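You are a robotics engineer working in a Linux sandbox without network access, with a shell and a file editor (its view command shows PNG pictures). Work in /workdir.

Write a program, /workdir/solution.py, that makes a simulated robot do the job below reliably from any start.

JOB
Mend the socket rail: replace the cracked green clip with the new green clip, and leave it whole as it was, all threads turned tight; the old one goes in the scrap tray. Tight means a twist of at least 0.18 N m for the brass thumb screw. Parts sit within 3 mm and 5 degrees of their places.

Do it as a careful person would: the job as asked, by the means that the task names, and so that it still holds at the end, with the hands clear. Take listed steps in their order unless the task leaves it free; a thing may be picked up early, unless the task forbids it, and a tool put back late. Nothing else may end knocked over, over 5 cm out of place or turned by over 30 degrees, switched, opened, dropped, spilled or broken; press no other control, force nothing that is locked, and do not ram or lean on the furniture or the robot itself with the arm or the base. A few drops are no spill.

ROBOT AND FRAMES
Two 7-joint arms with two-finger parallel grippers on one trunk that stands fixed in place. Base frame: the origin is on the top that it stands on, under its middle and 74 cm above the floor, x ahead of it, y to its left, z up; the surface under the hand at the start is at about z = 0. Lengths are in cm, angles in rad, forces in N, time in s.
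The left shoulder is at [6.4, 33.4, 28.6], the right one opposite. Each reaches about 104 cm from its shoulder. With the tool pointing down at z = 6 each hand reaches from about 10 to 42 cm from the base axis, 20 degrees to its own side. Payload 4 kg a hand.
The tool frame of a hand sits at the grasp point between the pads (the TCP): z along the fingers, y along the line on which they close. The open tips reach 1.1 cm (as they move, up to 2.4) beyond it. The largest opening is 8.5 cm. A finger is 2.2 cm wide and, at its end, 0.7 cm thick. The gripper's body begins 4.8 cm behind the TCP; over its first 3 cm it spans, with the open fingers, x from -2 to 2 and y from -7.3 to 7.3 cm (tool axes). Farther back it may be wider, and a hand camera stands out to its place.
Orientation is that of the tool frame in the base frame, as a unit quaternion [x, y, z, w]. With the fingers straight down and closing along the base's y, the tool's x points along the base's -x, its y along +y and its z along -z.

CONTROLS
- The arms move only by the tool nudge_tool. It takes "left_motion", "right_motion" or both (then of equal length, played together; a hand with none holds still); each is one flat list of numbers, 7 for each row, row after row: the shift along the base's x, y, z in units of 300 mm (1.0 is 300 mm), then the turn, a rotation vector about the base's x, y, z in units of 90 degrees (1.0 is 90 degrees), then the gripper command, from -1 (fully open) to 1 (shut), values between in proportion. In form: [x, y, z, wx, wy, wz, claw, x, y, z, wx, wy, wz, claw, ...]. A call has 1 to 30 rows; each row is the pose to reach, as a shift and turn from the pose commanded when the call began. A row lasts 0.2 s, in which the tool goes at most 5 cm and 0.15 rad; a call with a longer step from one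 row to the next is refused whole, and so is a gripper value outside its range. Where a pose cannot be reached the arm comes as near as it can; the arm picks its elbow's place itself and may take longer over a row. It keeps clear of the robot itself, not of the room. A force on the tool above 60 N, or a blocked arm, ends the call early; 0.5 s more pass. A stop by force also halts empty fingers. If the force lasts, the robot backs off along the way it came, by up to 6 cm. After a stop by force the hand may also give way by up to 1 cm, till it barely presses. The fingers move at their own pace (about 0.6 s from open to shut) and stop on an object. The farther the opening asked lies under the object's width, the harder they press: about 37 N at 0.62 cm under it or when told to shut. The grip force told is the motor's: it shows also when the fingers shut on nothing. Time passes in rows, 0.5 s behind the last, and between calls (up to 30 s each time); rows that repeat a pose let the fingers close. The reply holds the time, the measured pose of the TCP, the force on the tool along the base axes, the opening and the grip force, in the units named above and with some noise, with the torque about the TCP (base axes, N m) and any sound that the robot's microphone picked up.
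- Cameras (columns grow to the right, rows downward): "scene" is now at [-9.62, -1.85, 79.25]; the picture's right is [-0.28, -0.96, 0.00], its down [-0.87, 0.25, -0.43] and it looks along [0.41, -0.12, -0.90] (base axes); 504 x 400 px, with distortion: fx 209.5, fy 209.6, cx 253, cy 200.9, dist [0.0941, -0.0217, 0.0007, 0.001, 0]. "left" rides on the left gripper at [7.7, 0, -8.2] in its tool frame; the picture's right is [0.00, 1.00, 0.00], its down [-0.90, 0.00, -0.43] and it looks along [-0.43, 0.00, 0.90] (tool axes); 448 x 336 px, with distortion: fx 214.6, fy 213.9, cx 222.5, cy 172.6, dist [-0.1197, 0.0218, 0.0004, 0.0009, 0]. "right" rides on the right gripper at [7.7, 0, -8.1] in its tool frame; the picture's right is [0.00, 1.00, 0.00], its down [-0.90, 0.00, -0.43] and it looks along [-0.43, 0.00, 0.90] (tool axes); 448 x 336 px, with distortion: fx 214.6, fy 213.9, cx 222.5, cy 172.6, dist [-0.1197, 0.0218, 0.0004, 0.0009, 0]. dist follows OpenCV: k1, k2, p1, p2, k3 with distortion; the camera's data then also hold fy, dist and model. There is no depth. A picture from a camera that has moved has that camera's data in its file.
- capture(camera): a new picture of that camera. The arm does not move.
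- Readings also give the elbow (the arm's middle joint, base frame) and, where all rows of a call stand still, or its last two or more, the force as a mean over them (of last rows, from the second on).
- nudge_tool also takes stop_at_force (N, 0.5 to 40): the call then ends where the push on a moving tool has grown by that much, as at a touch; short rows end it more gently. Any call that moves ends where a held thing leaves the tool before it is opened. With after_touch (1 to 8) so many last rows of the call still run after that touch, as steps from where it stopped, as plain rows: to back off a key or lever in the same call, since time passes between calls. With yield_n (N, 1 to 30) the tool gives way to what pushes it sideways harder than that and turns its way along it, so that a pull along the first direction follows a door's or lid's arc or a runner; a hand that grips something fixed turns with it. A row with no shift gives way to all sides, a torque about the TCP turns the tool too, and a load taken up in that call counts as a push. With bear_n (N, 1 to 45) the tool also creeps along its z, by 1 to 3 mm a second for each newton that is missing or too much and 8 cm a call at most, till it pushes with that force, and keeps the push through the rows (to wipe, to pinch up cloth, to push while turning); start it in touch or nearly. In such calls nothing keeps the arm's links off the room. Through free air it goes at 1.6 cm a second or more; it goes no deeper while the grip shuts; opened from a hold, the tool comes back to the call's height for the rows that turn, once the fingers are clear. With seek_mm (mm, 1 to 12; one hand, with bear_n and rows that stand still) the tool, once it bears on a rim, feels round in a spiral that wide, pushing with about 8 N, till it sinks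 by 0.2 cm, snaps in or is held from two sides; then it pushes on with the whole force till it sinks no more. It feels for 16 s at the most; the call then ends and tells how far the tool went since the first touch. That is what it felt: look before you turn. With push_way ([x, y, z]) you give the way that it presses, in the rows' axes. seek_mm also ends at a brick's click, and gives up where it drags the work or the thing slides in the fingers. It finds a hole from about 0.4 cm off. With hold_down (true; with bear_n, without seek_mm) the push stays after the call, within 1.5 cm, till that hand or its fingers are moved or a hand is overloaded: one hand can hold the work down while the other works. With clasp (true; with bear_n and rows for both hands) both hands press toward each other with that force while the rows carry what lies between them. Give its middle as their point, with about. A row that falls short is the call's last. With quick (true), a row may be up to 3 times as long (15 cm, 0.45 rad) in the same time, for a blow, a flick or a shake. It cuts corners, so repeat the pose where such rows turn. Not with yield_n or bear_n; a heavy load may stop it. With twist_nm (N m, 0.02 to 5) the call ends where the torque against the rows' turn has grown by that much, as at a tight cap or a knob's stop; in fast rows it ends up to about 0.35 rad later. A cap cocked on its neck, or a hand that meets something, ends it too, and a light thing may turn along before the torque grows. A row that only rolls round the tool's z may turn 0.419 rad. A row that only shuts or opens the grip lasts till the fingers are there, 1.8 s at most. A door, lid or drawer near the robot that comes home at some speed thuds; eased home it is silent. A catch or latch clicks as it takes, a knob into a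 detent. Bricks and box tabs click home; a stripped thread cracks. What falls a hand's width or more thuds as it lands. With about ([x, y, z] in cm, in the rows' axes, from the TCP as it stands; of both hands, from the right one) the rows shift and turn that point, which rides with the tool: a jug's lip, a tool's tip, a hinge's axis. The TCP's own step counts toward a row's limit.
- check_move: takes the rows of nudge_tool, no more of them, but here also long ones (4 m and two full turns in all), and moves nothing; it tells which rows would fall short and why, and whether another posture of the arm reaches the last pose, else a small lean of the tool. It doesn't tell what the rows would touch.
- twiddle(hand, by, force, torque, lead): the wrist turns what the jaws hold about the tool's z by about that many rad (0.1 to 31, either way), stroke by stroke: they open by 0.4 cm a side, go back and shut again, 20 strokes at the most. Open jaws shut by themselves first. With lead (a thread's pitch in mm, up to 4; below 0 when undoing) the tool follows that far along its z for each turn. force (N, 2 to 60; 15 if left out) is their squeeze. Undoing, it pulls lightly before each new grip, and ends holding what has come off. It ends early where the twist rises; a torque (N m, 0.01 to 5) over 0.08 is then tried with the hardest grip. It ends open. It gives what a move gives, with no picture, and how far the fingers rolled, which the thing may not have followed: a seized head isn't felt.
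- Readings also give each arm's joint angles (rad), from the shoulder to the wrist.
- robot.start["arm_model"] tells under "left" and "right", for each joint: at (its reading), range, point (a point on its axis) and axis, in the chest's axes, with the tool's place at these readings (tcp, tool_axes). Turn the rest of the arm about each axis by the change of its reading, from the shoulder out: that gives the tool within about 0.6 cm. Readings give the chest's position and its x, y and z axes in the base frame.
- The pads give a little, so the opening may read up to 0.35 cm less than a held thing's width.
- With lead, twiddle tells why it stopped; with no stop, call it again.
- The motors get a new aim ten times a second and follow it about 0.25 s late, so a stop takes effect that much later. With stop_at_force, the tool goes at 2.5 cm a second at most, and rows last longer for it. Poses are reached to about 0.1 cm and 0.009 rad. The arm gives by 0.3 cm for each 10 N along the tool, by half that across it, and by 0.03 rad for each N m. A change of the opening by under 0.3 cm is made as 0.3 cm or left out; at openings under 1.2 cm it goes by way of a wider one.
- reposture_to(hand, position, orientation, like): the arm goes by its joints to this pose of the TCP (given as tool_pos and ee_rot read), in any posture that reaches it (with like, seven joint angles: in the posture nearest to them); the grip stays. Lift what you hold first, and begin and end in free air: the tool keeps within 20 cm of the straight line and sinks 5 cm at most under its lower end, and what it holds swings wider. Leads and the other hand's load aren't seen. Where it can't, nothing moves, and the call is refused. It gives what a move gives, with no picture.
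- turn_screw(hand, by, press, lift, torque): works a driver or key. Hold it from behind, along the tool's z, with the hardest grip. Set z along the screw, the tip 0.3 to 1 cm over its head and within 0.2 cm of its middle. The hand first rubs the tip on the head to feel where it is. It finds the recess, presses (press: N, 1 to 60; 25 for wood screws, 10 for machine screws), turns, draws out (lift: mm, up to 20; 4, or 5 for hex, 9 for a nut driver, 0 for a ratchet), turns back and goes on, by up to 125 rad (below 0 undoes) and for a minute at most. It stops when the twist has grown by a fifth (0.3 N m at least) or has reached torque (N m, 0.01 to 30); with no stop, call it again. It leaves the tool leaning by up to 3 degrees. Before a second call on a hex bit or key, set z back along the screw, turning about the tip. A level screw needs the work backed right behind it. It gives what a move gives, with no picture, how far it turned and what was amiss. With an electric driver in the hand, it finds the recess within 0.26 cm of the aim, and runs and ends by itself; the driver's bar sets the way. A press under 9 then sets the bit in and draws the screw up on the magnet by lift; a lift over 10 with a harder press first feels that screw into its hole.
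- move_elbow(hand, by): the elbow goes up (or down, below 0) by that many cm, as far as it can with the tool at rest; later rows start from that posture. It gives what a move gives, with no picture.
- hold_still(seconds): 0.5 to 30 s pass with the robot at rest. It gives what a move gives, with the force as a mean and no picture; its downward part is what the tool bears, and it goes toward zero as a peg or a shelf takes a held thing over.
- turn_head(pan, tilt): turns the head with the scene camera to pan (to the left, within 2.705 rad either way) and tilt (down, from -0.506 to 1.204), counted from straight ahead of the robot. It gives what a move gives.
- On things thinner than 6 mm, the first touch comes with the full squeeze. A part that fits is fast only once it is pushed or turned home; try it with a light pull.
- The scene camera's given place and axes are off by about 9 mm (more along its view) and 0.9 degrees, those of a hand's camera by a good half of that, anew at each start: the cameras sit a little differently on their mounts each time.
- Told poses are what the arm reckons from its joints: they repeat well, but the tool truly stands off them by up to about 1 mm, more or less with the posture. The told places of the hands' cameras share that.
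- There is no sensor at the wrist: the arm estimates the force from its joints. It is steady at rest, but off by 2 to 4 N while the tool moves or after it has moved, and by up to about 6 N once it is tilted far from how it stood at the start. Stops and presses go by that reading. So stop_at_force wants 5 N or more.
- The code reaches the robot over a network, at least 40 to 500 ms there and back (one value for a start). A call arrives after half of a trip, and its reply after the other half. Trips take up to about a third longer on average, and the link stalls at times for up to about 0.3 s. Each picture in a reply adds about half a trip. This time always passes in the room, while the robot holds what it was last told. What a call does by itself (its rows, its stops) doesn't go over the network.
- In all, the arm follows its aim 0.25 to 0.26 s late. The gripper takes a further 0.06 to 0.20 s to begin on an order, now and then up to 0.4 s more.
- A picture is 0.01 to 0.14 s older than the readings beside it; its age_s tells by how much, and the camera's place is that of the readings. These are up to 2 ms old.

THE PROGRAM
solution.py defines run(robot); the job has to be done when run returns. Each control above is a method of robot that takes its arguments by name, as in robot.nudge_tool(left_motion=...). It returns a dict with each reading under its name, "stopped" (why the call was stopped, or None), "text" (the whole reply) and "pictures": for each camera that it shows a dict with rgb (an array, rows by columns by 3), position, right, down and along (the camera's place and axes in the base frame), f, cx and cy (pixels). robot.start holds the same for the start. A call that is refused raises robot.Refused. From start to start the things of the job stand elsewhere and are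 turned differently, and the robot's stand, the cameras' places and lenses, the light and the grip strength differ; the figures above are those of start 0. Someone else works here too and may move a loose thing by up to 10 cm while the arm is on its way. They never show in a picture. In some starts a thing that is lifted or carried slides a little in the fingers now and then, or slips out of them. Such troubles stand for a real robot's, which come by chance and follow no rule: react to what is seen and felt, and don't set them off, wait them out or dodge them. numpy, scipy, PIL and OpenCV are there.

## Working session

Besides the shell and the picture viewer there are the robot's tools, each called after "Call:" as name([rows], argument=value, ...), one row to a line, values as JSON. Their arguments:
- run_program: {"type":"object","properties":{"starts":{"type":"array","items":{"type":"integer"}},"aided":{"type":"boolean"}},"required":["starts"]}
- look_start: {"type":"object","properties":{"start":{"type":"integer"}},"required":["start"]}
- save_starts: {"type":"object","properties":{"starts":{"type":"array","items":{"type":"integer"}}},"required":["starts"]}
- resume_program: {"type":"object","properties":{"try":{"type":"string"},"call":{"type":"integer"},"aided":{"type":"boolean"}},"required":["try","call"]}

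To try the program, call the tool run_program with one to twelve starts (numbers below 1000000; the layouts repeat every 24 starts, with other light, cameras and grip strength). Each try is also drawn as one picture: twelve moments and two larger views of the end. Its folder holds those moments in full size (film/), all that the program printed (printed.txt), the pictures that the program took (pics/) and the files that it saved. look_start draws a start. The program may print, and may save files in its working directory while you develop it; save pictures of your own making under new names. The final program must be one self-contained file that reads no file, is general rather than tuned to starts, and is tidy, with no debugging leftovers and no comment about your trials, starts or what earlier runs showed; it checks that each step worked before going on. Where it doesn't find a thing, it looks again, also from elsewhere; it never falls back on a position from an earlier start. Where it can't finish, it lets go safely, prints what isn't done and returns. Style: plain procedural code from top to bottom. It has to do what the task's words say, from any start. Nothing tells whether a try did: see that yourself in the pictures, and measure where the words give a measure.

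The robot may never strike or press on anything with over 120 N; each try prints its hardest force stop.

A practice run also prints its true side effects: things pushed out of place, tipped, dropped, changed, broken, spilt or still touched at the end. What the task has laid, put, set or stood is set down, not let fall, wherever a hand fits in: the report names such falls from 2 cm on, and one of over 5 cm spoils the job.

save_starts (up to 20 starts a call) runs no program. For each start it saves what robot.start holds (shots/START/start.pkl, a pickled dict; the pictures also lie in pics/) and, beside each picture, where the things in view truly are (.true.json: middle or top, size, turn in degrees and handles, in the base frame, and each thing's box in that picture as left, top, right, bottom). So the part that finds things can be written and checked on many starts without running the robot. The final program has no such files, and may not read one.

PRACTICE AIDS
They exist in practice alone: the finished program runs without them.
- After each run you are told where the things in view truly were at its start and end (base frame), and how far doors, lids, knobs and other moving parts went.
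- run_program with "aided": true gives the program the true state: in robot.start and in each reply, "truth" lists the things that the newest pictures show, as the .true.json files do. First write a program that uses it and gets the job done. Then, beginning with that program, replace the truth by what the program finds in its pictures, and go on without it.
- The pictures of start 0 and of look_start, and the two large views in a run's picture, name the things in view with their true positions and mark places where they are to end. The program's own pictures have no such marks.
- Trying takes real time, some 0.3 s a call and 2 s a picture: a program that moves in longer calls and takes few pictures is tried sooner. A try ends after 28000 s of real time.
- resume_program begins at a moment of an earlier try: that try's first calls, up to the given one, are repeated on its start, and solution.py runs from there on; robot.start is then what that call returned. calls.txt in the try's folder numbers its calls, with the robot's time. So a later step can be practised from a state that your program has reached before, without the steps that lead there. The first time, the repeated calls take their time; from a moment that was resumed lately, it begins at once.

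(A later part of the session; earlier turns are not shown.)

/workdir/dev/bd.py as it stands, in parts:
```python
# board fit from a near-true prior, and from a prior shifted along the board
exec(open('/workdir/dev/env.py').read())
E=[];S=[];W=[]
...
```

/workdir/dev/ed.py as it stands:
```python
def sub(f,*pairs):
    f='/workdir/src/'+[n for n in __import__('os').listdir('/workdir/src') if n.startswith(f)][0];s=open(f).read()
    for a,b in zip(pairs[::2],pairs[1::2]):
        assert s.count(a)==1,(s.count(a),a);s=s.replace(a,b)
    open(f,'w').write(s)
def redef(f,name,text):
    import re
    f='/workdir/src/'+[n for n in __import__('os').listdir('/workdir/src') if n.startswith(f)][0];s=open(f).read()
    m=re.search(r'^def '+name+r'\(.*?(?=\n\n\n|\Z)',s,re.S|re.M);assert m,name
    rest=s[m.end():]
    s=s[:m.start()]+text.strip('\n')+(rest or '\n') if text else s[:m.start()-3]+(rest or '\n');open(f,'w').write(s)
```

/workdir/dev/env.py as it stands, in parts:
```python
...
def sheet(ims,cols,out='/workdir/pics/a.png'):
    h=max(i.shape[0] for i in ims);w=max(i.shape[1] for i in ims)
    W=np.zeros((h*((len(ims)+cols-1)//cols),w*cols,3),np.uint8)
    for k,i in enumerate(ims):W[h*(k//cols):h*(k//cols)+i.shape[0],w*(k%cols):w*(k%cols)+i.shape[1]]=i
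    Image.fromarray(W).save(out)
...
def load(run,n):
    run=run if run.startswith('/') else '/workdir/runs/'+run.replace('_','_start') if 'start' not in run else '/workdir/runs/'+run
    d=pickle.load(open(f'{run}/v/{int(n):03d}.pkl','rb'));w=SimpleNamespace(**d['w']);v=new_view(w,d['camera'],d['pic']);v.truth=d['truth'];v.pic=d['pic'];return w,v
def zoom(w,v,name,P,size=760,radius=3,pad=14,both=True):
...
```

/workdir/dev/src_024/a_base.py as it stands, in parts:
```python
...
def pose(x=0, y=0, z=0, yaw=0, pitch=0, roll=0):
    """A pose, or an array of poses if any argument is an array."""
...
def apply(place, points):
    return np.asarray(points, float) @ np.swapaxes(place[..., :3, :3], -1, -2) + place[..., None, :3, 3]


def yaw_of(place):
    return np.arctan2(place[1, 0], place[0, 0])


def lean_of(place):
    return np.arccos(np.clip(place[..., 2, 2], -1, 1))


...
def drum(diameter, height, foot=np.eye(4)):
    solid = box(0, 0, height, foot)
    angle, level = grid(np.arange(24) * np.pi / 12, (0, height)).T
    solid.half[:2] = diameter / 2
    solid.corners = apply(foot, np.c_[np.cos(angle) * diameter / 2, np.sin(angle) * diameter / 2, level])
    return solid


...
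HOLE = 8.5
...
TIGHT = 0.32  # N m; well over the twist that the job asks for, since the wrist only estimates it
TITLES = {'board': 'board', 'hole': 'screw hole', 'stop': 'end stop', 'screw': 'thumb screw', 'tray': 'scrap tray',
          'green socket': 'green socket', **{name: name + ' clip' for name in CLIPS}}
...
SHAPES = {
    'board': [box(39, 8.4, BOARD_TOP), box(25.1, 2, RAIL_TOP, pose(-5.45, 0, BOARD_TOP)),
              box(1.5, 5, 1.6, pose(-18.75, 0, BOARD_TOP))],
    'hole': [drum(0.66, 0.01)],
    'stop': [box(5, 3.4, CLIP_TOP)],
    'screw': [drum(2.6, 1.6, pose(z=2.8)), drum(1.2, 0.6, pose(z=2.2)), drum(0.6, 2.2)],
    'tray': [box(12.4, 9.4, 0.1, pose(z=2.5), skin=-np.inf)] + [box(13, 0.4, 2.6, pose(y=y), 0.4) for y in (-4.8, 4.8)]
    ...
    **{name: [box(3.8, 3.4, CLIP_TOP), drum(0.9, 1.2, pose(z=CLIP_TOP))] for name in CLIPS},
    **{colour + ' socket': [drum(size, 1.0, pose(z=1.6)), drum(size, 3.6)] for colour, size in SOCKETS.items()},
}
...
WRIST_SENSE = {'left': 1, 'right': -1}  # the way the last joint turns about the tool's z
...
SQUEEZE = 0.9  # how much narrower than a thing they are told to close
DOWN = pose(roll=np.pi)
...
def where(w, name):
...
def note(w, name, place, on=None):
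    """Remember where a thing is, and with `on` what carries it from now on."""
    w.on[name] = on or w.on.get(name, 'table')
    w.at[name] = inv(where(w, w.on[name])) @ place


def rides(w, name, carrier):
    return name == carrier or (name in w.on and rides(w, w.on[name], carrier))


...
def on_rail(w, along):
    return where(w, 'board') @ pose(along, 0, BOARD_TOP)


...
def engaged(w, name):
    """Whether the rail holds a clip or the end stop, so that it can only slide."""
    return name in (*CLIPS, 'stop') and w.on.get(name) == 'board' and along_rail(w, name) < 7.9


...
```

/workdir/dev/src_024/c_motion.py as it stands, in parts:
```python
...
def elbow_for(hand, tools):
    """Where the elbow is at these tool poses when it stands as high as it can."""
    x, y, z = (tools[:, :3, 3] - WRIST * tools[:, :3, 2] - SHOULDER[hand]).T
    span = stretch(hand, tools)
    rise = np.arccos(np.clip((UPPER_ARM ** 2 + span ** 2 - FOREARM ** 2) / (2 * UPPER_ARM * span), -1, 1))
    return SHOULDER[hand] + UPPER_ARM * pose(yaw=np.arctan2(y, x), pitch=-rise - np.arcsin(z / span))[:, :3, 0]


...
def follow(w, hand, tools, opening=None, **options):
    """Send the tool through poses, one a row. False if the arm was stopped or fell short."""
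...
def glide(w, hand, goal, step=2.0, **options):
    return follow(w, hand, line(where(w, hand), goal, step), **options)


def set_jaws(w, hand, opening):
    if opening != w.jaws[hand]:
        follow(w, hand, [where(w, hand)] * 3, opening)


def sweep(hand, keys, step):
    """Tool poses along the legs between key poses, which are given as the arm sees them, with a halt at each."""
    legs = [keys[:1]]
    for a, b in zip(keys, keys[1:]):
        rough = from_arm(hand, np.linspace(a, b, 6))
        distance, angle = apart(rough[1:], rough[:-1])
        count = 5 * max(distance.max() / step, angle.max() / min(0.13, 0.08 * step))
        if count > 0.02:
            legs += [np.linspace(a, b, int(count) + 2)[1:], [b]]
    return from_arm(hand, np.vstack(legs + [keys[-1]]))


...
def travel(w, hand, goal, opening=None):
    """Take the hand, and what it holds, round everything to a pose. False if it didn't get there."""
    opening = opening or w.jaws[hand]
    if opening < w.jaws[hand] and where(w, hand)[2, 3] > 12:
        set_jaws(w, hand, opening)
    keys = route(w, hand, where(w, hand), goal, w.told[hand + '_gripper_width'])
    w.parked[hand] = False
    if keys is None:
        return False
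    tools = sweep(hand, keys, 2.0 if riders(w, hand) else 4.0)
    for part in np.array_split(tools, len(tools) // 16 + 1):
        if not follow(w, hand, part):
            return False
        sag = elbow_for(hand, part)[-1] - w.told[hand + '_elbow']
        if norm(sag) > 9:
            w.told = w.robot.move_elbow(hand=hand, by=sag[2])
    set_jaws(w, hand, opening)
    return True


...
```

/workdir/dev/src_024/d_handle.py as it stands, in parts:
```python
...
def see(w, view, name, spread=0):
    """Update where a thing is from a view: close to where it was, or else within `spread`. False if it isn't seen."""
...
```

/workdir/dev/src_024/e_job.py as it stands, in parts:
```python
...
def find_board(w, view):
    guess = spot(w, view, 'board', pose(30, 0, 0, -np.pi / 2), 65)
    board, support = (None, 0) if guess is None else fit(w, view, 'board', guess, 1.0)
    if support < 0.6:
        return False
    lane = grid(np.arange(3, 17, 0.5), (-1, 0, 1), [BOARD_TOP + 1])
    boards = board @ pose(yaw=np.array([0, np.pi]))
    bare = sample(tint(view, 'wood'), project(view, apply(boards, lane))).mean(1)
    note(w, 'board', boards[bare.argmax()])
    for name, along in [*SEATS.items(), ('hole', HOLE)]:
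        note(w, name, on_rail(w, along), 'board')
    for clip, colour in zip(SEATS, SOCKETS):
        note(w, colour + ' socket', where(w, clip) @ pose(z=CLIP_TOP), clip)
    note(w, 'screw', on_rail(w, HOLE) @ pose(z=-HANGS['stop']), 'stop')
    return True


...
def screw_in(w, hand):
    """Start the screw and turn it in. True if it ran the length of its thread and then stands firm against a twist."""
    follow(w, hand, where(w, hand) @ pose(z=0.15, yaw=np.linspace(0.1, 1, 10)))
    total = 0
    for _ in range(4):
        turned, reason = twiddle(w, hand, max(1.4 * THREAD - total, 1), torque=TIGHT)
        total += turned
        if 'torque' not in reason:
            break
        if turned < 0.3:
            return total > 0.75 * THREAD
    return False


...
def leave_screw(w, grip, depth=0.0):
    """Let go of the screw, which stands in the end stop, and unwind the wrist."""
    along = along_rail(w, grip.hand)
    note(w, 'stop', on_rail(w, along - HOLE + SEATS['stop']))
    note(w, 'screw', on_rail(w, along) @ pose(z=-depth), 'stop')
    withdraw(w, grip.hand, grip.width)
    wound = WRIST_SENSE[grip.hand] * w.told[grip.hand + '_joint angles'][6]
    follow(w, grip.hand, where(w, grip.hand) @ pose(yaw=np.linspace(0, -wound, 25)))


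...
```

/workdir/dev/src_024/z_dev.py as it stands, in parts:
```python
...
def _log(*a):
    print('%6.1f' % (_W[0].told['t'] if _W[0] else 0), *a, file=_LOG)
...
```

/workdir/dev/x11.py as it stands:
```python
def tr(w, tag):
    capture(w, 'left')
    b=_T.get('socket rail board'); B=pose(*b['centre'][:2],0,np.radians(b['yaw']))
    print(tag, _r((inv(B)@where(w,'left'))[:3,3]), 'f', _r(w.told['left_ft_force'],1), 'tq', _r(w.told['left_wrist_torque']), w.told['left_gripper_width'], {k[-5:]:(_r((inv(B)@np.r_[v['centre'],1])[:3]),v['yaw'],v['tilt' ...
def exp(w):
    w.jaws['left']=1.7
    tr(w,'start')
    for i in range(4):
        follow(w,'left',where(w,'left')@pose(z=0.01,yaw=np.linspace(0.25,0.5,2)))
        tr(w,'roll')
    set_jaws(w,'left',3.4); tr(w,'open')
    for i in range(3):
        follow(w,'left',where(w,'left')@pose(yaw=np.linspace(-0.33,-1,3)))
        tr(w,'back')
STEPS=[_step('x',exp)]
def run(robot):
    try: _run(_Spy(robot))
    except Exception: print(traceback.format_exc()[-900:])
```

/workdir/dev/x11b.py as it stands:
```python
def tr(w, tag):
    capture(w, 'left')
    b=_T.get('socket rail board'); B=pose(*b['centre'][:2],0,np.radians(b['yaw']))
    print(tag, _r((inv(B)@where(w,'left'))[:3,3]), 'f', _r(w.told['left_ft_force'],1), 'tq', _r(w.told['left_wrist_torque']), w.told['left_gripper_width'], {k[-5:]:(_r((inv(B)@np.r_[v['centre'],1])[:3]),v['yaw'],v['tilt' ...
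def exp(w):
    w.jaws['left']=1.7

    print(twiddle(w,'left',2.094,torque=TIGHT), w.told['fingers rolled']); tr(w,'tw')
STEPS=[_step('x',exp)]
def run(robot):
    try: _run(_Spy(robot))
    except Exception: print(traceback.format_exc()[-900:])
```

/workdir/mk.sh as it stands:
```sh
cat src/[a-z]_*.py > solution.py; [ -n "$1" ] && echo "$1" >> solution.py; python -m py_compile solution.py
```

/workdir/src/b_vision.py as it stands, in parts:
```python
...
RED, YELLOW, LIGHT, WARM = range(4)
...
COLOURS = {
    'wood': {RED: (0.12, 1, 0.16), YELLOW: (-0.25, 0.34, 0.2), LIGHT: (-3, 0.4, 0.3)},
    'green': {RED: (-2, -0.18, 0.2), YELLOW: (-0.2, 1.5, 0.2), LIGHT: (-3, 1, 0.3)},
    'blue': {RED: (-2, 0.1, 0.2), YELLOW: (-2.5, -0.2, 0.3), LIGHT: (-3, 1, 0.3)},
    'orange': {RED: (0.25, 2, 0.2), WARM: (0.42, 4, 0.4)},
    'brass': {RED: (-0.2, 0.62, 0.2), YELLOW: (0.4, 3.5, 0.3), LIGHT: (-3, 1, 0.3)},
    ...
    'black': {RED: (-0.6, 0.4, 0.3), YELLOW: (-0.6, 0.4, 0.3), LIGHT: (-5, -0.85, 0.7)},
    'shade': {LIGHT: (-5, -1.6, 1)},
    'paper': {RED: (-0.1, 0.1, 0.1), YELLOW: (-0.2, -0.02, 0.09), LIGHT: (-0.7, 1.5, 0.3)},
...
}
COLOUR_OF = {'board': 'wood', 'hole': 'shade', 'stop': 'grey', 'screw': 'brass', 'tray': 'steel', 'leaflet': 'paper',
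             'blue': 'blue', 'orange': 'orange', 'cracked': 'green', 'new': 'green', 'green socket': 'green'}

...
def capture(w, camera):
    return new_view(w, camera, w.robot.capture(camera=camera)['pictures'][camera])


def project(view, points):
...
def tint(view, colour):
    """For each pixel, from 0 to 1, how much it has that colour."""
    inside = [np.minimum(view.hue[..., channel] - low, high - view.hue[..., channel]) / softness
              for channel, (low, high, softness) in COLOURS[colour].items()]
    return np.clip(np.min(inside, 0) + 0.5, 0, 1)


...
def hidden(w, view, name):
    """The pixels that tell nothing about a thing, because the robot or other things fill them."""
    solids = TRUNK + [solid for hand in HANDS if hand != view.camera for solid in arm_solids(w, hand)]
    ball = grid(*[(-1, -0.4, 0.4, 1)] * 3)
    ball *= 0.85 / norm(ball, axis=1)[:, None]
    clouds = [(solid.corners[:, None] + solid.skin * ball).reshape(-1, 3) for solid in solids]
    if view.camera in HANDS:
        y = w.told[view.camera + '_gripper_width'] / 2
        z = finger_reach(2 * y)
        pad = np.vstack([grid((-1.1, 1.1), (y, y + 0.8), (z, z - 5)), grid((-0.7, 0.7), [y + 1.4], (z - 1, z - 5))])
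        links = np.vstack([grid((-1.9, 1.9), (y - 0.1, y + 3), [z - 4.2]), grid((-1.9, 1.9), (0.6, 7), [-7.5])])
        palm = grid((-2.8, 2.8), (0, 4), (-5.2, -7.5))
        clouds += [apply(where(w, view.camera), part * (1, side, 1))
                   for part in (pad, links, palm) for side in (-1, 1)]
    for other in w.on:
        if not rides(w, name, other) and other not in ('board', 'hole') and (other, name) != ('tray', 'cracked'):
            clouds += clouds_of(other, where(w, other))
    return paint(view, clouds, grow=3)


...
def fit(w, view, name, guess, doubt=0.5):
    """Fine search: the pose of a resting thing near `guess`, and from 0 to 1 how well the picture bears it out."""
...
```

```bash
cd /workdir; python - <<'E'
exec(open('/workdir/dev/ed.py').read())
sub('c',"""    for part in np.array_split(tools, len(tools) // 16 + 1):
        if not follow(w, hand, part):
            return False
        sag = elbow_for(hand, part)[-1] - w.told[hand + '_elbow']
        if norm(sag) > 9:
            w.told = w.robot.move_elbow(hand=hand, by=sag[2])
""","""    for part in np.array_split(tools, len(tools) // 9 + 1):
        if not follow(w, hand, part):
            return False
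        raise_elbow(w, hand)
""","""def sweep(""",'''def raise_elbow(w, hand):
    """The elbow swings out as the tool rolls; bring it back up to where the ways are planned for."""
    sag = elbow_for(hand, where(w, hand)[None])[0] - w.told[hand + '_elbow']
    if norm(sag) > 8:
        w.told = w.robot.move_elbow(hand=hand, by=sag[2])


def sweep(''')
redef('e','twiddle','''
def wind_wrist(w, hand, angle):
    """Roll the upright tool until the wrist stands at that angle from the middle of its range."""
    tool, by = where(w, hand), angle - WRIST_SENSE[hand] * w.told[hand + '_joint angles'][6]
    follow(w, hand, pose(*tool[:3, 3], yaw_of(tool) - np.linspace(0, by, int(abs(by) / 0.12) + 2)) @ DOWN)
    raise_elbow(w, hand)


def twiddle(w, hand, by, **limit):
    """Turn the screw between the fingers by an angle, or until a stop. Gives how far it went, and what stopped it."""
    way, turned = float(np.sign(by)), 0
    for _ in range(12):
        if w.told[hand + '_grip_force'] < 5:
            wind_wrist(w, hand, -1.5 * way)
        w.told = w.robot.twiddle(hand=hand, by=way * min(abs(by) - turned, 12), lead=way, force=25, **limit)
        w.jaws[hand] = max(w.told[hand + '_gripper_width'] - SQUEEZE * (w.told[hand + '_grip_force'] > 5), 0)
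        if w.jaws[hand] == 0:
            raise RuntimeError('the thumb screw has got out of the fingers')
        turned += abs(w.told['fingers rolled'])
        if w.told['stopped'] or turned > abs(by) - 0.5:
            break
    return turned, w.told['stopped'] or ''
''')
sub('e',"""    wound = WRIST_SENSE[grip.hand] * w.told[grip.hand + '_joint angles'][6]
    follow(w, grip.hand, where(w, grip.hand) @ pose(yaw=np.linspace(0, -wound, 25)))
""","""    wind_wrist(w, grip.hand, 0)
""")
s=open('dev/x11.py').read()
a=s.index("    tr(w,'start')");b=s.index("STEPS=")
open('dev/x11b.py','w').write(s[:a]+"""    print(twiddle(w,'left',1.5,torque=TIGHT)); tr(w,'tw');print(twiddle(w,'left',20,torque=TIGHT)); tr(w,'tw')
"""+s[b:])
E
bash mk.sh "$(cat dev/x11b.py)"
```

```text
(no output)
```

Call:
resume_program(try="019_start11", call=261, aided=true)

```text
start 11: the program ran to its end; ended at 1040 s after 9 calls; force stops 0; side effects: none; picture: runs/025_start11/film.png
truly, at the start (base frame, cm): socket rail board middle [28.9, -18.9, 1.9], turned -65.0 degrees; red clip middle [22.2, -4.3, 3.6], turned -65.0 degrees; red-banded socket middle [22.2, -4.3, 5.6], turned -65.0 degrees; white clip middle [23.8, -7.7, 3.6], turned -65.0 degrees; white-banded socket middle [23.8, -7.7, 5.6], turned -65.0 degrees; yellow clip middle [25.4, -11.2, 3.6], turned -65.0 degrees; yellow-banded socket middle [25.4, -11.2, 5.6], turned -65.0 degrees; green clip middle [-8.0, -17.2, 1.4], turned -72.0 degrees; green-banded socket middle [27.0, -14.7, 5.6], turned -65.0 degrees; orange clip middle [28.6, -18.1, 3.6], turned -65.0 degrees; orange-banded socket middle [28.6, -18.1, 5.6], turned -65.0 degrees; blue clip middle [30.2, -21.6, 3.6], turned -65.0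 degrees; blue-banded socket middle [30.2, -21.6, 5.6], turned -65.0 degrees; end stop middle [32.0, -25.6, 3.0], turned -65.0 degrees; brass thumb screw middle [32.5, -26.6, 3.8], turned -65.0 degrees; cracked green clip middle [27.0, -14.7, 3.6], turned -65.0 degrees
truly, at the end (base frame, cm): socket rail board middle [28.8, -18.9, 1.9], turned -66.0 degrees; red clip middle [22.2, -4.2, 3.6], turned -66.0 degrees; red-banded socket middle [22.2, -4.2, 5.6], turned -66.0 degrees; white clip middle [23.8, -7.7, 3.6], turned -66.0 degrees; white-banded socket middle [23.8, -7.7, 5.6], turned -66.0 degrees; yellow clip middle [25.4, -11.1, 3.6], turned -66.0 degrees; yellow-banded socket middle [25.4, -11.1, 5.6], turned -66.0 degrees; green clip middle [26.9, -14.6, 3.6], turned -66.0 degrees; green-banded socket middle [26.9, -14.6, 5.6], turned -73.0 degrees; orange clip middle [28.4, -18.1, 3.6], turned -66.0 degrees; orange-banded socket middle [28.5, -18.1, 5.6], turned -65.0 degrees; blue clip middle [30.0, -21.6, 3.6], turned -66.0 degrees; blue-banded socket middle [30.0, -21.6, 5.6], turned -66.0 degrees; end stop middle [31.8, -25.7, 3.0], turned -66.0 degrees; brass thumb screw middle [32.3, -26.7, 4.0], turned -146.0 degrees; cracked green clip middle [41.5, -47.9, 1.8], turned -45.0 degrees
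(1.501, '')
tw [8.12, 0.01, 6.69] f [0.3, 1.9, 0.9] tq [-0.32, -0.14, 0.08] 3.84 {' clip': ([2.86, 0.04, 3.6], -66.0, 0), ' stop': ([7.34, 0.02, 3.0], -66.0, 0), 'screw': ([8.46, 0.07, 4.3], -81.0, 0)} [28.8, -19.0, 1.9] -66.0
(20.002, '')
tw [8.51, 0.09, 6.42] f [-0.6, -1.3, 2.2] tq [0.08, -0.2, -0.08] 3.84 {' clip': ([2.95, -0.0, 3.6], -66.0, 0), ' stop': ([7.43, -0.03, 3.0], -66.0, 0), 'screw': ([8.55, 0.02, 4.0], -146.0, 0)} [28.8, -18.9, 1.9] -66.0
The socket rail is mended.
```

```bash
cd /workdir; cut -c1-190 runs/025_start11/log.txt
```

```text
 933.6 STEP x call 0
 940.9    #1 twidd l exp/twiddle [32.11, -26.42, 6.69] f [0.3, 1.9, 0.9] w 3.84 0.0 sw34 q7 2.20  !! ['fingers rolled: 1.501', 'strokes: 2']
 946.2    #3 nudge l twiddle/wind_wrist [32.11, -26.39, 6.69] f [-1.1, -0.3, 0.2] w 3.8 0.0 sw10 q7 0.15  
 949.4    #4 nudge l twiddle/wind_wrist [32.1, -26.46, 6.67] f [0.7, -0.3, 0.8] w 3.8 0.0 sw-5 q7 -1.14  
 999.0    #5 twidd l exp/twiddle [32.35, -26.63, 6.54] f [0.4, -0.1, -1.5] w 3.84 0.0 sw22 q7 1.19  !! ['fingers rolled: 12.008', 'strokes: 5']
1003.9    #6 nudge l twiddle/wind_wrist [32.41, -26.64, 6.53] f [0.1, 1.0, 0.1] w 3.84 0.2 sw-1 q7 -0.81  
1005.5    #7 nudge l twiddle/wind_wrist [32.33, -26.63, 6.54] f [-1.2, 0.3, 0.2] w 3.84 0.0 sw-6 q7 -1.22  
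1039.9    #8 twidd l exp/twiddle [32.35, -26.64, 6.42] f [-0.6, -1.3, 2.2] w 3.84 0.0 sw12 q7 0.31  !! ['fingers rolled: 7.994', 'strokes: 4']
```

```bash
cd /workdir; python - <<'E'
exec(open('/workdir/dev/ed.py').read())
sub('e',"    total = 0\n","    total, _ = twiddle(w, hand, 2)\n")
E
cat > dev/sock.py <<'E'
exec(open('/workdir/dev/env.py').read())
import re
for run in sorted(sum([glob.glob('/workdir/runs/%s_*'%a) for a in sys.argv[1:]],[])):
    log=open(run+'/log.txt').read()
    if 'STEP scrap' not in log: continue
    part=log[log.index('STEP move the socket'):log.index('STEP scrap')]
    n0=int(re.findall(r'see v(\d+) . cracked ok',part)[-1]);n1=int(re.findall(r'see v(\d+) . new ok',part)[0])
    out=[]
    for n,name,tn in((n0,'cracked','cracked green clip'),(n1,'new','green clip')):
        w,v=load(run,n);T=where(w,v.camera);R=pose(yaw=yaw_of(T))[:2,:2];Q,s=fit(w,v,name,where(w,name))
        out+=[name,(R.T@(Q[:2,3]-v.truth[tn]['centre'][:2])).round(2),round(s,2)]
        if name=='cracked': out+=['sock-clip',(R.T@np.subtract(v.truth['green-banded socket']['centre'],v.truth[tn]['centre'])[:2]).round(2)]
    t=v.truth['green-banded socket']
    print(run[14:],'pitch %d'%np.degrees(lean_of(T)),*out,'inhand',(R.T@(t['centre'][:2]-where(w,'green socket')[:2,3])).round(2),t['tilt'],'misses',part.count('SHORT [1'))
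E
python dev/sock.py 019 024
```

```text
019_start10 pitch 179 cracked [-0.32 -0.1 ] 0.62 sock-clip [-0.03 -0.1 ] new [-0.05 -0.07] 0.96 inhand [ 0.14 -0.02] 0 misses 0
019_start11 pitch 179 cracked [-0.31 -0.  ] 0.81 sock-clip [-0.09 -0.04] new [0.   0.02] 0.96 inhand [ 0.21 -0.02] 0 misses 0
019_start14 pitch 179 cracked [-0.01  0.13] 0.84 sock-clip [-0.04  0.09] new [0.02 0.05] 0.99 inhand [0.03 0.09] 0 misses 0
019_start18 pitch 168 cracked [-0.04 -0.02] 0.7 sock-clip [0.03 0.1 ] new [ 0.1  -0.09] 0.99 inhand [-0.02 -0.07] 0 misses 0
019_start19 pitch 168 cracked [-0.01 -0.17] 0.8 sock-clip [-0.01 -0.1 ] new [ 0.09 -0.21] 0.99 inhand [-0.09  0.13] 0 misses 0
019_start21 pitch 179 cracked [-0.16 -0.11] 0.8 sock-clip [ 0.1  -0.02] new [-0.06 -0.02] 0.94 inhand [0.35 0.03] 1 misses 0
019_start23 pitch 179 cracked [-0.25  0.13] 0.82 sock-clip [0. 0.] new [0.03 0.07] 0.96 inhand [ 0.3  -0.09] 0 misses 2
019_start4 pitch 179 cracked [0.05 0.1 ] 0.82 sock-clip [0. 0.] new [0.04 0.16] 1.0 inhand [-0.14  0.05] 0 misses 0
019_start5 pitch 179 cracked [0.02 0.  ] 0.85 sock-clip [ 0.08 -0.05] new [0.09 0.  ] 0.95 inhand [-0.04 -0.01] 0 misses 0
019_start7 pitch 168 cracked [-0.08 -0.02] 0.89 sock-clip [0. 0.] new [ 0.11 -0.01] 1.0 inhand [ 0.1  -0.01] 0 misses 0
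024_start100 pitch 179 cracked [-0.3  -0.02] 0.69 sock-clip [0. 0.] new [-0.26 -0.03] 0.99 inhand [ 0.65 -0.03] 0 misses 2
024_start101 pitch 179 cracked [-0.13  0.01] 0.74 sock-clip [-0.08  0.05] new [ 0.07 -0.05] 0.97 inhand [0.02 0.04] 0 misses 0
024_start102 pitch 168 cracked [-0.25 -0.02] 0.83 sock-clip [-0.07  0.07] new [-0.05 -0.13] 0.93 inhand [ 0.29 -0.05] 0 misses 2
024_start103 pitch 168 cracked [-0.17  0.14] 0.78 sock-clip [-0.03  0.1 ] new [0.03 0.11] 0.93 inhand [ 0.2  -0.03] 0 misses 0
024_start107 pitch 179 cracked [0.   0.12] 0.83 sock-clip [0. 0.] new [0.27 0.07] 0.94 inhand [-0.03  0.04] 0 misses 0
024_start110 pitch 179 cracked [0.16 0.03] 0.83 sock-clip [0. 0.] new [0.17 0.04] 0.98 inhand [-0.16 -0.01] 0 misses 0
024_start113 pitch 179 cracked [-0.61 -0.07] 0.74 sock-clip [0. 0.] new [-0.1  -0.12] 0.95 inhand [ 0.72 -0.04] 0 misses 2
024_start114 pitch 168 cracked [-0.16 -0.05] 0.83 sock-clip [-0.1   0.03] new [ 0.02 -0.06] 1.0 inhand [0.1  0.01] 1 misses 0
024_start115 pitch 168 cracked [-0.13 -0.11] 0.86 sock-clip [-0.01 -0.1 ] new [-0.02 -0.1 ] 0.99 inhand [0.14 0.04] 0 misses 0
024_start117 pitch 179 cracked [-0.21  0.06] 0.87 sock-clip [0.12 0.08] new [-0.03  0.04] 0.9 inhand [0.26 0.03] 0 misses 2
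024_start118 pitch 180 cracked [-0.25 -0.2 ] 0.59 sock-clip [-0.09  0.04] new [ 0.04 -0.09] 0.9 inhand [0.26 0.01] 0 misses 2
024_start119 pitch 179 cracked [-0.16 -0.13] 0.7 sock-clip [ 0.01 -0.1 ] new [ 0.05 -0.06] 0.92 inhand [0.21 0.08] 1 misses 0
```

```bash
cd /workdir; python - <<'E'
exec(open('/workdir/dev/env.py').read())
import re
ims=[]
for r in ('113','100','118'):
    run='/workdir/runs/024_start'+r;log=open(run+'/log.txt').read();part=log[log.index('STEP move the socket'):log.index('STEP scrap')]
    n=int(re.findall(r'see v(\d+) . cracked ok',part)[-1]);w,v=load(run,n);Q,s=fit(w,v,'cracked',where(w,'cracked'));ims+=zoom(w,v,'cracked',Q,420,pad=20)
sheet(ims[::2]+ims[1::2],3)
E
```

```text
(no output)
```

View /workdir/pics/a.png

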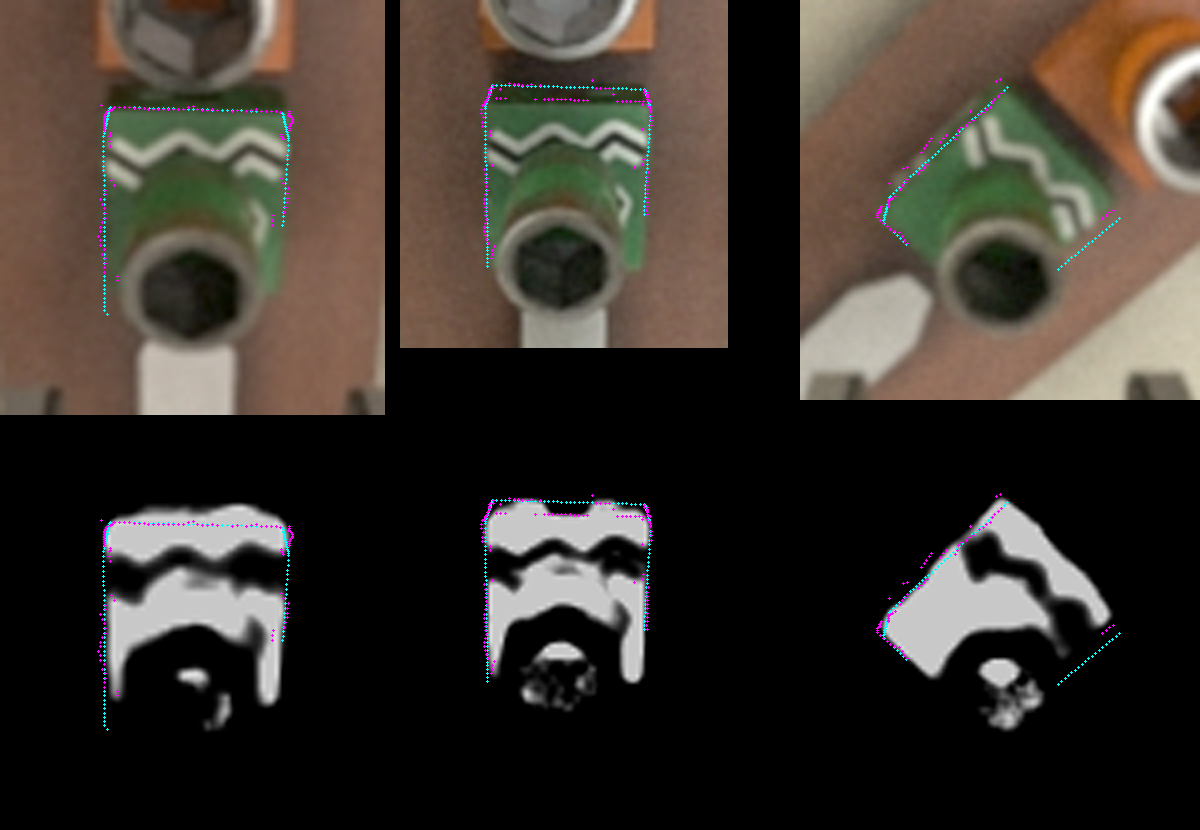

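```bash
cd /workdir; cat > dev/sock2.py <<'E'
exec(open('/workdir/dev/env.py').read())
import re
SHAPES['green socket'][0]=drum(float(sys.argv[1]),0.01,pose(z=3.6));COLOURS['t']={LIGHT:(-5,float(sys.argv[2]),1)};COLOUR_OF['green socket']='t'
ims=[]
for run in sorted(sum([glob.glob('/workdir/runs/%s_*'%a) for a in ('019','024')],[])):
    log=open(run+'/log.txt').read()
    if 'STEP scrap' not in log: continue
    part=log[log.index('STEP move the socket'):log.index('STEP scrap')]
    n0=int(re.findall(r'see v(\d+) . cracked ok',part)[-1]);n1=int(re.findall(r'see v(\d+) . new ok',part)[-1])
    out=[]
    for n,name in((n0,'cracked'),(n1,'new')):
        w,v=load(run,n);T=where(w,v.camera);R=pose(yaw=yaw_of(T))[:2,:2];see(w,v,name);Q,s=fit(w,v,'green socket',where(w,'green socket'))
        out+=[name,(R.T@(Q[:2,3]-v.truth['green-banded socket']['centre'][:2])).round(2),round(s,2)]
        ims+=zoom(w,v,'green socket',Q,170,pad=12,both=False)
    w,v=load(run,int(re.findall(r'see v(\d+) . new ok',log[log.index('STEP fetch'):log.index('STEP move the')])[-1]));see(w,v,'new');note(w,'green socket',where(w,'new')@pose(z=1.6),'new')
    print(run[14:],*out,'bare',round(fit(w,v,'green socket',where(w,'green socket'))[1],2))
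sheet(ims,11)
E
python dev/sock2.py 1.6 -1.6
```

```text
019_start10 cracked [0. 0.] 1.0 new [ 0.02 -0.02] 1.0 bare 0.0
019_start11 cracked [-0.02 -0.01] 1.0 new [ 0.03 -0.05] 1.0 bare 0.0
019_start14 cracked [0.06 0.04] 1.0 new [0.05 0.04] 1.0 bare 0.0
019_start18 cracked [0.06 0.01] 0.52 new [0.19 0.01] 0.57 bare 0.0
019_start19 cracked [ 0.18 -0.15] 0.39 new [ 0.42 -0.33] 0.34 bare 0.0
019_start21 cracked [-0.07 -0.09] 1.0 new [-0.05 -0.08] 1.0 bare 0.0
019_start23 cracked [0.08 0.12] 1.0 new [0.08 0.11] 1.0 bare 0.0
019_start4 cracked [0.24 0.35] 0.59 new [0.08 0.08] 0.52 bare 0.0
019_start5 cracked [0.04 0.03] 1.0 new [0.1  0.02] 1.0 bare 0.0
019_start7 cracked [ 0.08 -0.14] 0.62 new [ 0.11 -0.03] 0.65 bare 0.0
024_start100 cracked [-0.19 -0.04] 0.9 new [-0.2   0.02] 0.99 bare 0.0
024_start101 cracked [ 0.13 -0.  ] 1.0 new [ 0.08 -0.01] 1.0 bare 0.0
024_start102 cracked [ 0.03 -0.15] 0.51 new [-0.03 -0.2 ] 0.66 bare 0.0
024_start103 cracked [-0.01 -0.02] 0.6 new [-0.05  0.06] 0.6 bare 0.0
024_start107 cracked [0.28 0.03] 1.0 new [0.29 0.04] 1.0 bare 0.0
024_start110 cracked [0.21 0.01] 1.0 new [0.19 0.05] 1.0 bare 0.0
024_start113 cracked [-0.07 -0.04] 0.8 new [-0.11 -0.06] 0.88 bare 0.0
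024_start114 cracked [-0.05  0.42] 0.24 new [ 0.06 -0.08] 0.54 bare 0.0
024_start115 cracked [0.03 0.01] 0.57 new [ 0.37 -0.21] 0.5 bare 0.0
024_start117 cracked [-0.05 -0.04] 1.0 new [0.02 0.05] 1.0 bare 0.0
024_start118 cracked [ 0.06 -0.13] 0.78 new [ 0.07 -0.09] 0.89 bare 0.0
024_start119 cracked [ 0.04 -0.02] 1.0 new [ 0.06 -0.07] 1.0 bare 0.0
```

View /workdir/pics/a.png

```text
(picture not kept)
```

```bash
cd /workdir; python - <<'E'
exec(open('/workdir/dev/ed.py').read())
sub('a',"""    'hole': [drum(0.66, 0.01)],
""","""    'hole': [drum(0.66, 0.01)],
    'recess': [drum(1.6, 0.01, pose(z=3.6))],
""","[drum(size, 1.0, pose(z=1.6)), drum(size, 3.6)]","[drum(size, 3.6)]","'hole': 'screw hole', ","")
sub('b',"""    'shade': {""","""    'socket': {RED: (-2, 0.08, 0.12), LIGHT: (-5, -0.5, 0.4)},
    'shade': {""","""COLOUR_OF = {'board': 'wood', 'hole': 'shade', 'stop': 'grey', 'screw': 'brass', 'tray': 'steel', 'leaflet': 'paper',
             'blue': 'blue', 'orange': 'orange', 'cracked': 'green', 'new': 'green', 'green socket': 'green'}""",
"""COLOUR_OF = {'board': 'wood', 'stop': 'grey', 'screw': 'brass', 'tray': 'steel', 'leaflet': 'paper', 'blue': 'blue',
             'orange': 'orange', 'cracked': 'green', 'new': 'green', 'green socket': 'socket', 'hole': 'shade',
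             'recess': 'shade'}""","other not in ('board', 'hole') and (other, name) != ('tray', 'cracked'):","other not in ('board', 'hole', 'recess', name == 'cracked' and 'tray'):")
sub('b',"""    for other in w.on:
        if not rides(w, name, other) and other not in ('board', 'hole', 'recess', name == 'cracked' and 'tray'):
""","""    for other in set(w.on) - {'board', 'hole', 'recess'}:
        if not rides(w, name, other) and (name, other) != ('cracked', 'tray'):
""")
redef('d','look','''
def pin(w, view, mark):
    """A dark hole is a sharper landmark than an outline: if it shows well, shift what it is part of to fit it."""
    place, support = fit(w, view, mark, where(w, mark))
    if support > 0.75:
        note(w, w.on[mark], pose(*(place - where(w, mark))[:3, 3]) @ where(w, w.on[mark]))


def look(w, hand, name):
    """Look with a hand's camera for the board and for a thing. False if the thing isn't seen."""
    view = capture(w, hand)
    if see(w, view, 'board'):
        pin(w, view, 'hole')
    elif rides(w, name, 'board'):
        return False
    if name == 'board':
        return True
    seen = see(w, view, name, 0 if engaged(w, name) or name == 'tray' else 14)
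    if seen and rides(w, 'recess', name) and not engaged(w, name):
        pin(w, view, 'recess')
    return seen
''')
sub('e',"""    note(w, 'screw', on_rail(w, HOLE) @""","""    note(w, 'recess', where(w, 'green socket'), 'green socket')
    note(w, 'screw', on_rail(w, HOLE) @""")
E
python - <<'E'
import pickle,glob
for run in sorted(glob.glob('/workdir/runs/024_*')):
    seen={}
    for f in sorted(glob.glob(run+'/v/*.pkl')):
        d=pickle.load(open(f,'rb'))
        for k in('green clip','scrap tray','socket rail leaflet'):
            if k in d['truth']: seen.setdefault(k,[]).append(tuple(d['truth'][k]['centre'][:2]))
    print(run[-3:],seen['green clip'][0],set(seen['scrap tray']),set(seen['socket rail leaflet']))
E
grep STEP runs/024_start119/log.txt
```

```text
   0.0 STEP find the things call 0
  48.5 STEP undo the thumb screw call 29
 257.4 STEP set the end stop aside call 52
 280.9 STEP slide the clips off call 67
 341.8 STEP fetch the new clip call 100
 386.3 STEP move the socket to the new clip call 121
 408.5 STEP scrap the cracked clip call 136
 444.3 STEP slide the clips on call 155
 527.7 STEP put the end stop back call 204
 548.5 STEP tighten the thumb screw call 220
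 746.3 STEP check the rail call 239
 752.8 STEP take the hands clear call 244Traceback (most recent call last):
  File "<stdin>", line 8, in <module>
KeyError: 'scrap tray'
```

```bash
cd /workdir; cat > dev/xdrop.py <<'E'
# practice only: open the fingers in mid-carry at given board-frame spots, to exercise the recovery
_travel=travel
def travel(w,hand,goal,opening=None):
    held=[n for n in w.on if w.on[n]==hand]
    if held and DROPS.get(held[0]):
        x,y=DROPS[held[0]].pop(0);p=apply(where(w,'board'),[(x,y,0)])[0];T=where(w,hand)
        up=max(0,goal[2,3]-T[2,3]);glide(w,hand,pose(z=up)@T)
        glide(w,hand,pose(*(p-where(w,held[0])[:3,3])[:2])@where(w,hand));j=w.jaws[hand]
        set_jaws(w,hand,j+1.8);glide(w,hand,pose(z=1.5)@where(w,hand));set_jaws(w,hand,j);_log('DROPPED',held[0]);return False
    return _travel(w,hand,goal,opening)
def _fix(w):
    if 'recess' not in w.on: note(w,'recess',where(w,'green socket'),'green socket')
STEPS=[(t,lambda w,f=f:(_fix(w),f(w))) for t,f in STEPS]
E
bash mk.sh "$(cat dev/xdrop.py)
DROPS={'green socket':[(12,6.5),(9.5,-3.0),(11,4.5)]};STEPS=STEPS[:6]"
```

```text
(no output)
```

Call:
resume_program(try="024_start119", call=121, aided=true)

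```text
start 119: the program ran to its end; ended at 455 s after 45 calls; force stops 0; side effects: none; picture: runs/026_start119/film.png
truly, at the start (base frame, cm): socket rail board middle [31.8, -24.2, 1.9], turned -53.0 degrees; red clip middle [22.1, -11.4, 3.6], turned -53.0 degrees; red-banded socket middle [22.1, -11.4, 5.6], turned -53.0 degrees; white clip middle [24.4, -14.5, 3.6], turned -53.0 degrees; white-banded socket middle [24.4, -14.5, 5.6], turned -53.0 degrees; yellow clip middle [26.7, -17.5, 3.6], turned -53.0 degrees; yellow-banded socket middle [26.7, -17.5, 5.6], turned -53.0 degrees; green clip middle [-3.2, -28.0, 1.4], turned -19.0 degrees; green-banded socket middle [29.0, -20.5, 5.6], turned -53.0 degrees; orange clip middle [31.3, -23.6, 3.6], turned -53.0 degrees; orange-banded socket middle [31.3, -23.6, 5.6], turned -53.0 degrees; blue clip middle [33.6, -26.6, 3.6], turned -53.0 degrees; blue-banded socket middle [33.6, -26.6, 5.6], turned -53.0 degrees; end stop middle [36.3, -30.1, 3.0], turned -53.0 degrees; brass thumb screw middle [37.0, -31.0, 3.8], turned -53.0 degrees; cracked green clip middle [29.0, -20.5, 3.6], turned -53.0 degrees
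truly, at the end (base frame, cm): socket rail board middle [31.8, -24.3, 1.9], turned -53.0 degrees; red clip middle [22.1, -11.4, 3.6], turned -53.0 degrees; red-banded socket middle [22.1, -11.4, 5.6], turned -53.0 degrees; white clip middle [24.4, -14.5, 3.6], turned -53.0 degrees; white-banded socket middle [24.4, -14.5, 5.6], turned -53.0 degrees; yellow clip middle [26.7, -17.5, 3.6], turned -53.0 degrees; yellow-banded socket middle [26.7, -17.5, 5.6], turned -53.0 degrees; green clip middle [44.2, -26.2, 1.4], turned -54.0 degrees; green-banded socket middle [41.5, -28.3, 1.1], turned -142.0 degrees; orange clip middle [40.5, -35.7, 3.6], turned -53.0 degrees; orange-banded socket middle [40.5, -35.7, 5.6], turned -53.0 degrees; blue clip middle [42.8, -38.9, 3.6], turned -53.0 degrees; blue-banded socket middle [42.8, -38.9, 5.6], turned -53.0 degrees; end stop middle [49.6, -33.4, 0.8], turned -53.0 degrees; brass thumb screw middle [50.3, -34.3, 2.2], turned -6.0 degrees; cracked green clip middle [37.7, -32.2, 3.6], turned -53.0 degrees
Stopped because the green socket cannot be brought to its place. Not done: move the socket to the new clip
```

```bash
cd /workdir; grep -v '#\|board ok' runs/026_start119/log.txt | cut -c1-150 | head -70
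```

```text
 386.4 STEP move the socket to the new clip call 0
 386.4 CARRY green socket
 392.6   see v1 r cracked ok [0.77, 0.67, 0.73, 0.64, 0.72] at [10.08, -0.11, 2.2] y-2.3 ERR [0.1, -0.19] dz 0.00 dyaw -2.1 tilt 0
 397.2 approach green socket ('right', 135, 0)
 398.7   inhand v2
 407.2 DROPPED green socket
 407.2 NOTHELD green socket 1.32
 407.2 NOTHELD green socket 1.32
 407.2 NOTHELD green socket 1.32
 407.2 NOTHELD green socket 1.32
 410.8 SEARCH green socket
 415.0   see v3 r green socket MISS [0.21, 0.53, 0.49] at [12.01, 6.55, 0.0] y-2.8 ERR [2.77, -1.6] dz 0.50 dyaw 86.4 tilt 90
 415.0   see v4 s green socket ok [0.0, 0.99, 0.99] at [-40.75, 38.12, 0.0] y30.2 ERR [-3.98, 59.51] dz 0.50 dyaw -60.6 tilt 90
 420.4   see v5 r green socket MISS [0.0] at [-40.75, 38.12, 0.0] y30.2 ERR [-3.98, 59.51] dz 0.50 dyaw -60.6 tilt 90
 420.4   see v6 s green socket ok [0.99] at [-40.73, 38.1, 0.0] y26.7 ERR [-3.98, 59.48] dz 0.50 dyaw -64.1 tilt 90
 425.6   see v7 r green socket ok [0.0, 0.51, 0.7] at [11.98, 56.72, 0.0] y4.6 ERR [42.72, 28.76] dz 0.50 dyaw -86.2 tilt 90
 431.9   see v8 r green socket MISS [0.0, 0.28, 0.3] at [11.98, 56.72, 0.0] y4.6 ERR [42.72, 28.76] dz 0.50 dyaw -86.2 tilt 90
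 431.9   see v9 s green socket MISS [0.0, 0.43, 0.27] at [11.98, 56.72, 0.0] y4.6 ERR [42.72, 28.76] dz 0.50 dyaw -86.2 tilt 90
 436.8   see v10 r green socket MISS [0.0, 0.41, 0.28] at [11.98, 56.72, 0.0] y4.6 ERR [42.72, 28.76] dz 0.50 dyaw -86.2 tilt 90
 436.8   see v11 s green socket MISS [0.0, 0.46, 0.24] at [11.98, 56.72, 0.0] y4.6 ERR [42.72, 28.76] dz 0.50 dyaw -86.2 tilt 90
 451.8   see v12 l green socket ok [0.0, 0.26, 0.58] at [6.8, 4.54, 2.2] y-69.5 ERR [-1.97, 1.34] dz 2.70 dyaw 19.7 tilt 90
 454.7   see v13 l green socket ok [0.54, 0.77, 0.61] at [6.58, 4.66, 0.0] y-89.9 ERR [-2.01, 1.4] dz 0.50 dyaw -1.2 tilt 90
 454.7 approach green socket None
 454.7 approach green socket None
```

```bash
cd /workdir; python - <<'E'
exec(open('/workdir/dev/env.py').read())
ims=[]
for n in (3,13):
    w,v=load('026_119',n);c=project(v,np.array(v.truth['green-banded socket']['centre'])).astype(int)
    for im in (v.rgb,np.dstack([tint(v,'socket'),tint(v,'green'),tint(v,'socket')])*255):
        ims.append(cv2.resize(im[c[1]-60:c[1]+60,c[0]-70:c[0]+70].astype(np.uint8),None,fx=3,fy=3,interpolation=cv2.INTER_CUBIC))
sheet(ims,4)
E
```

```text
(no output)
```

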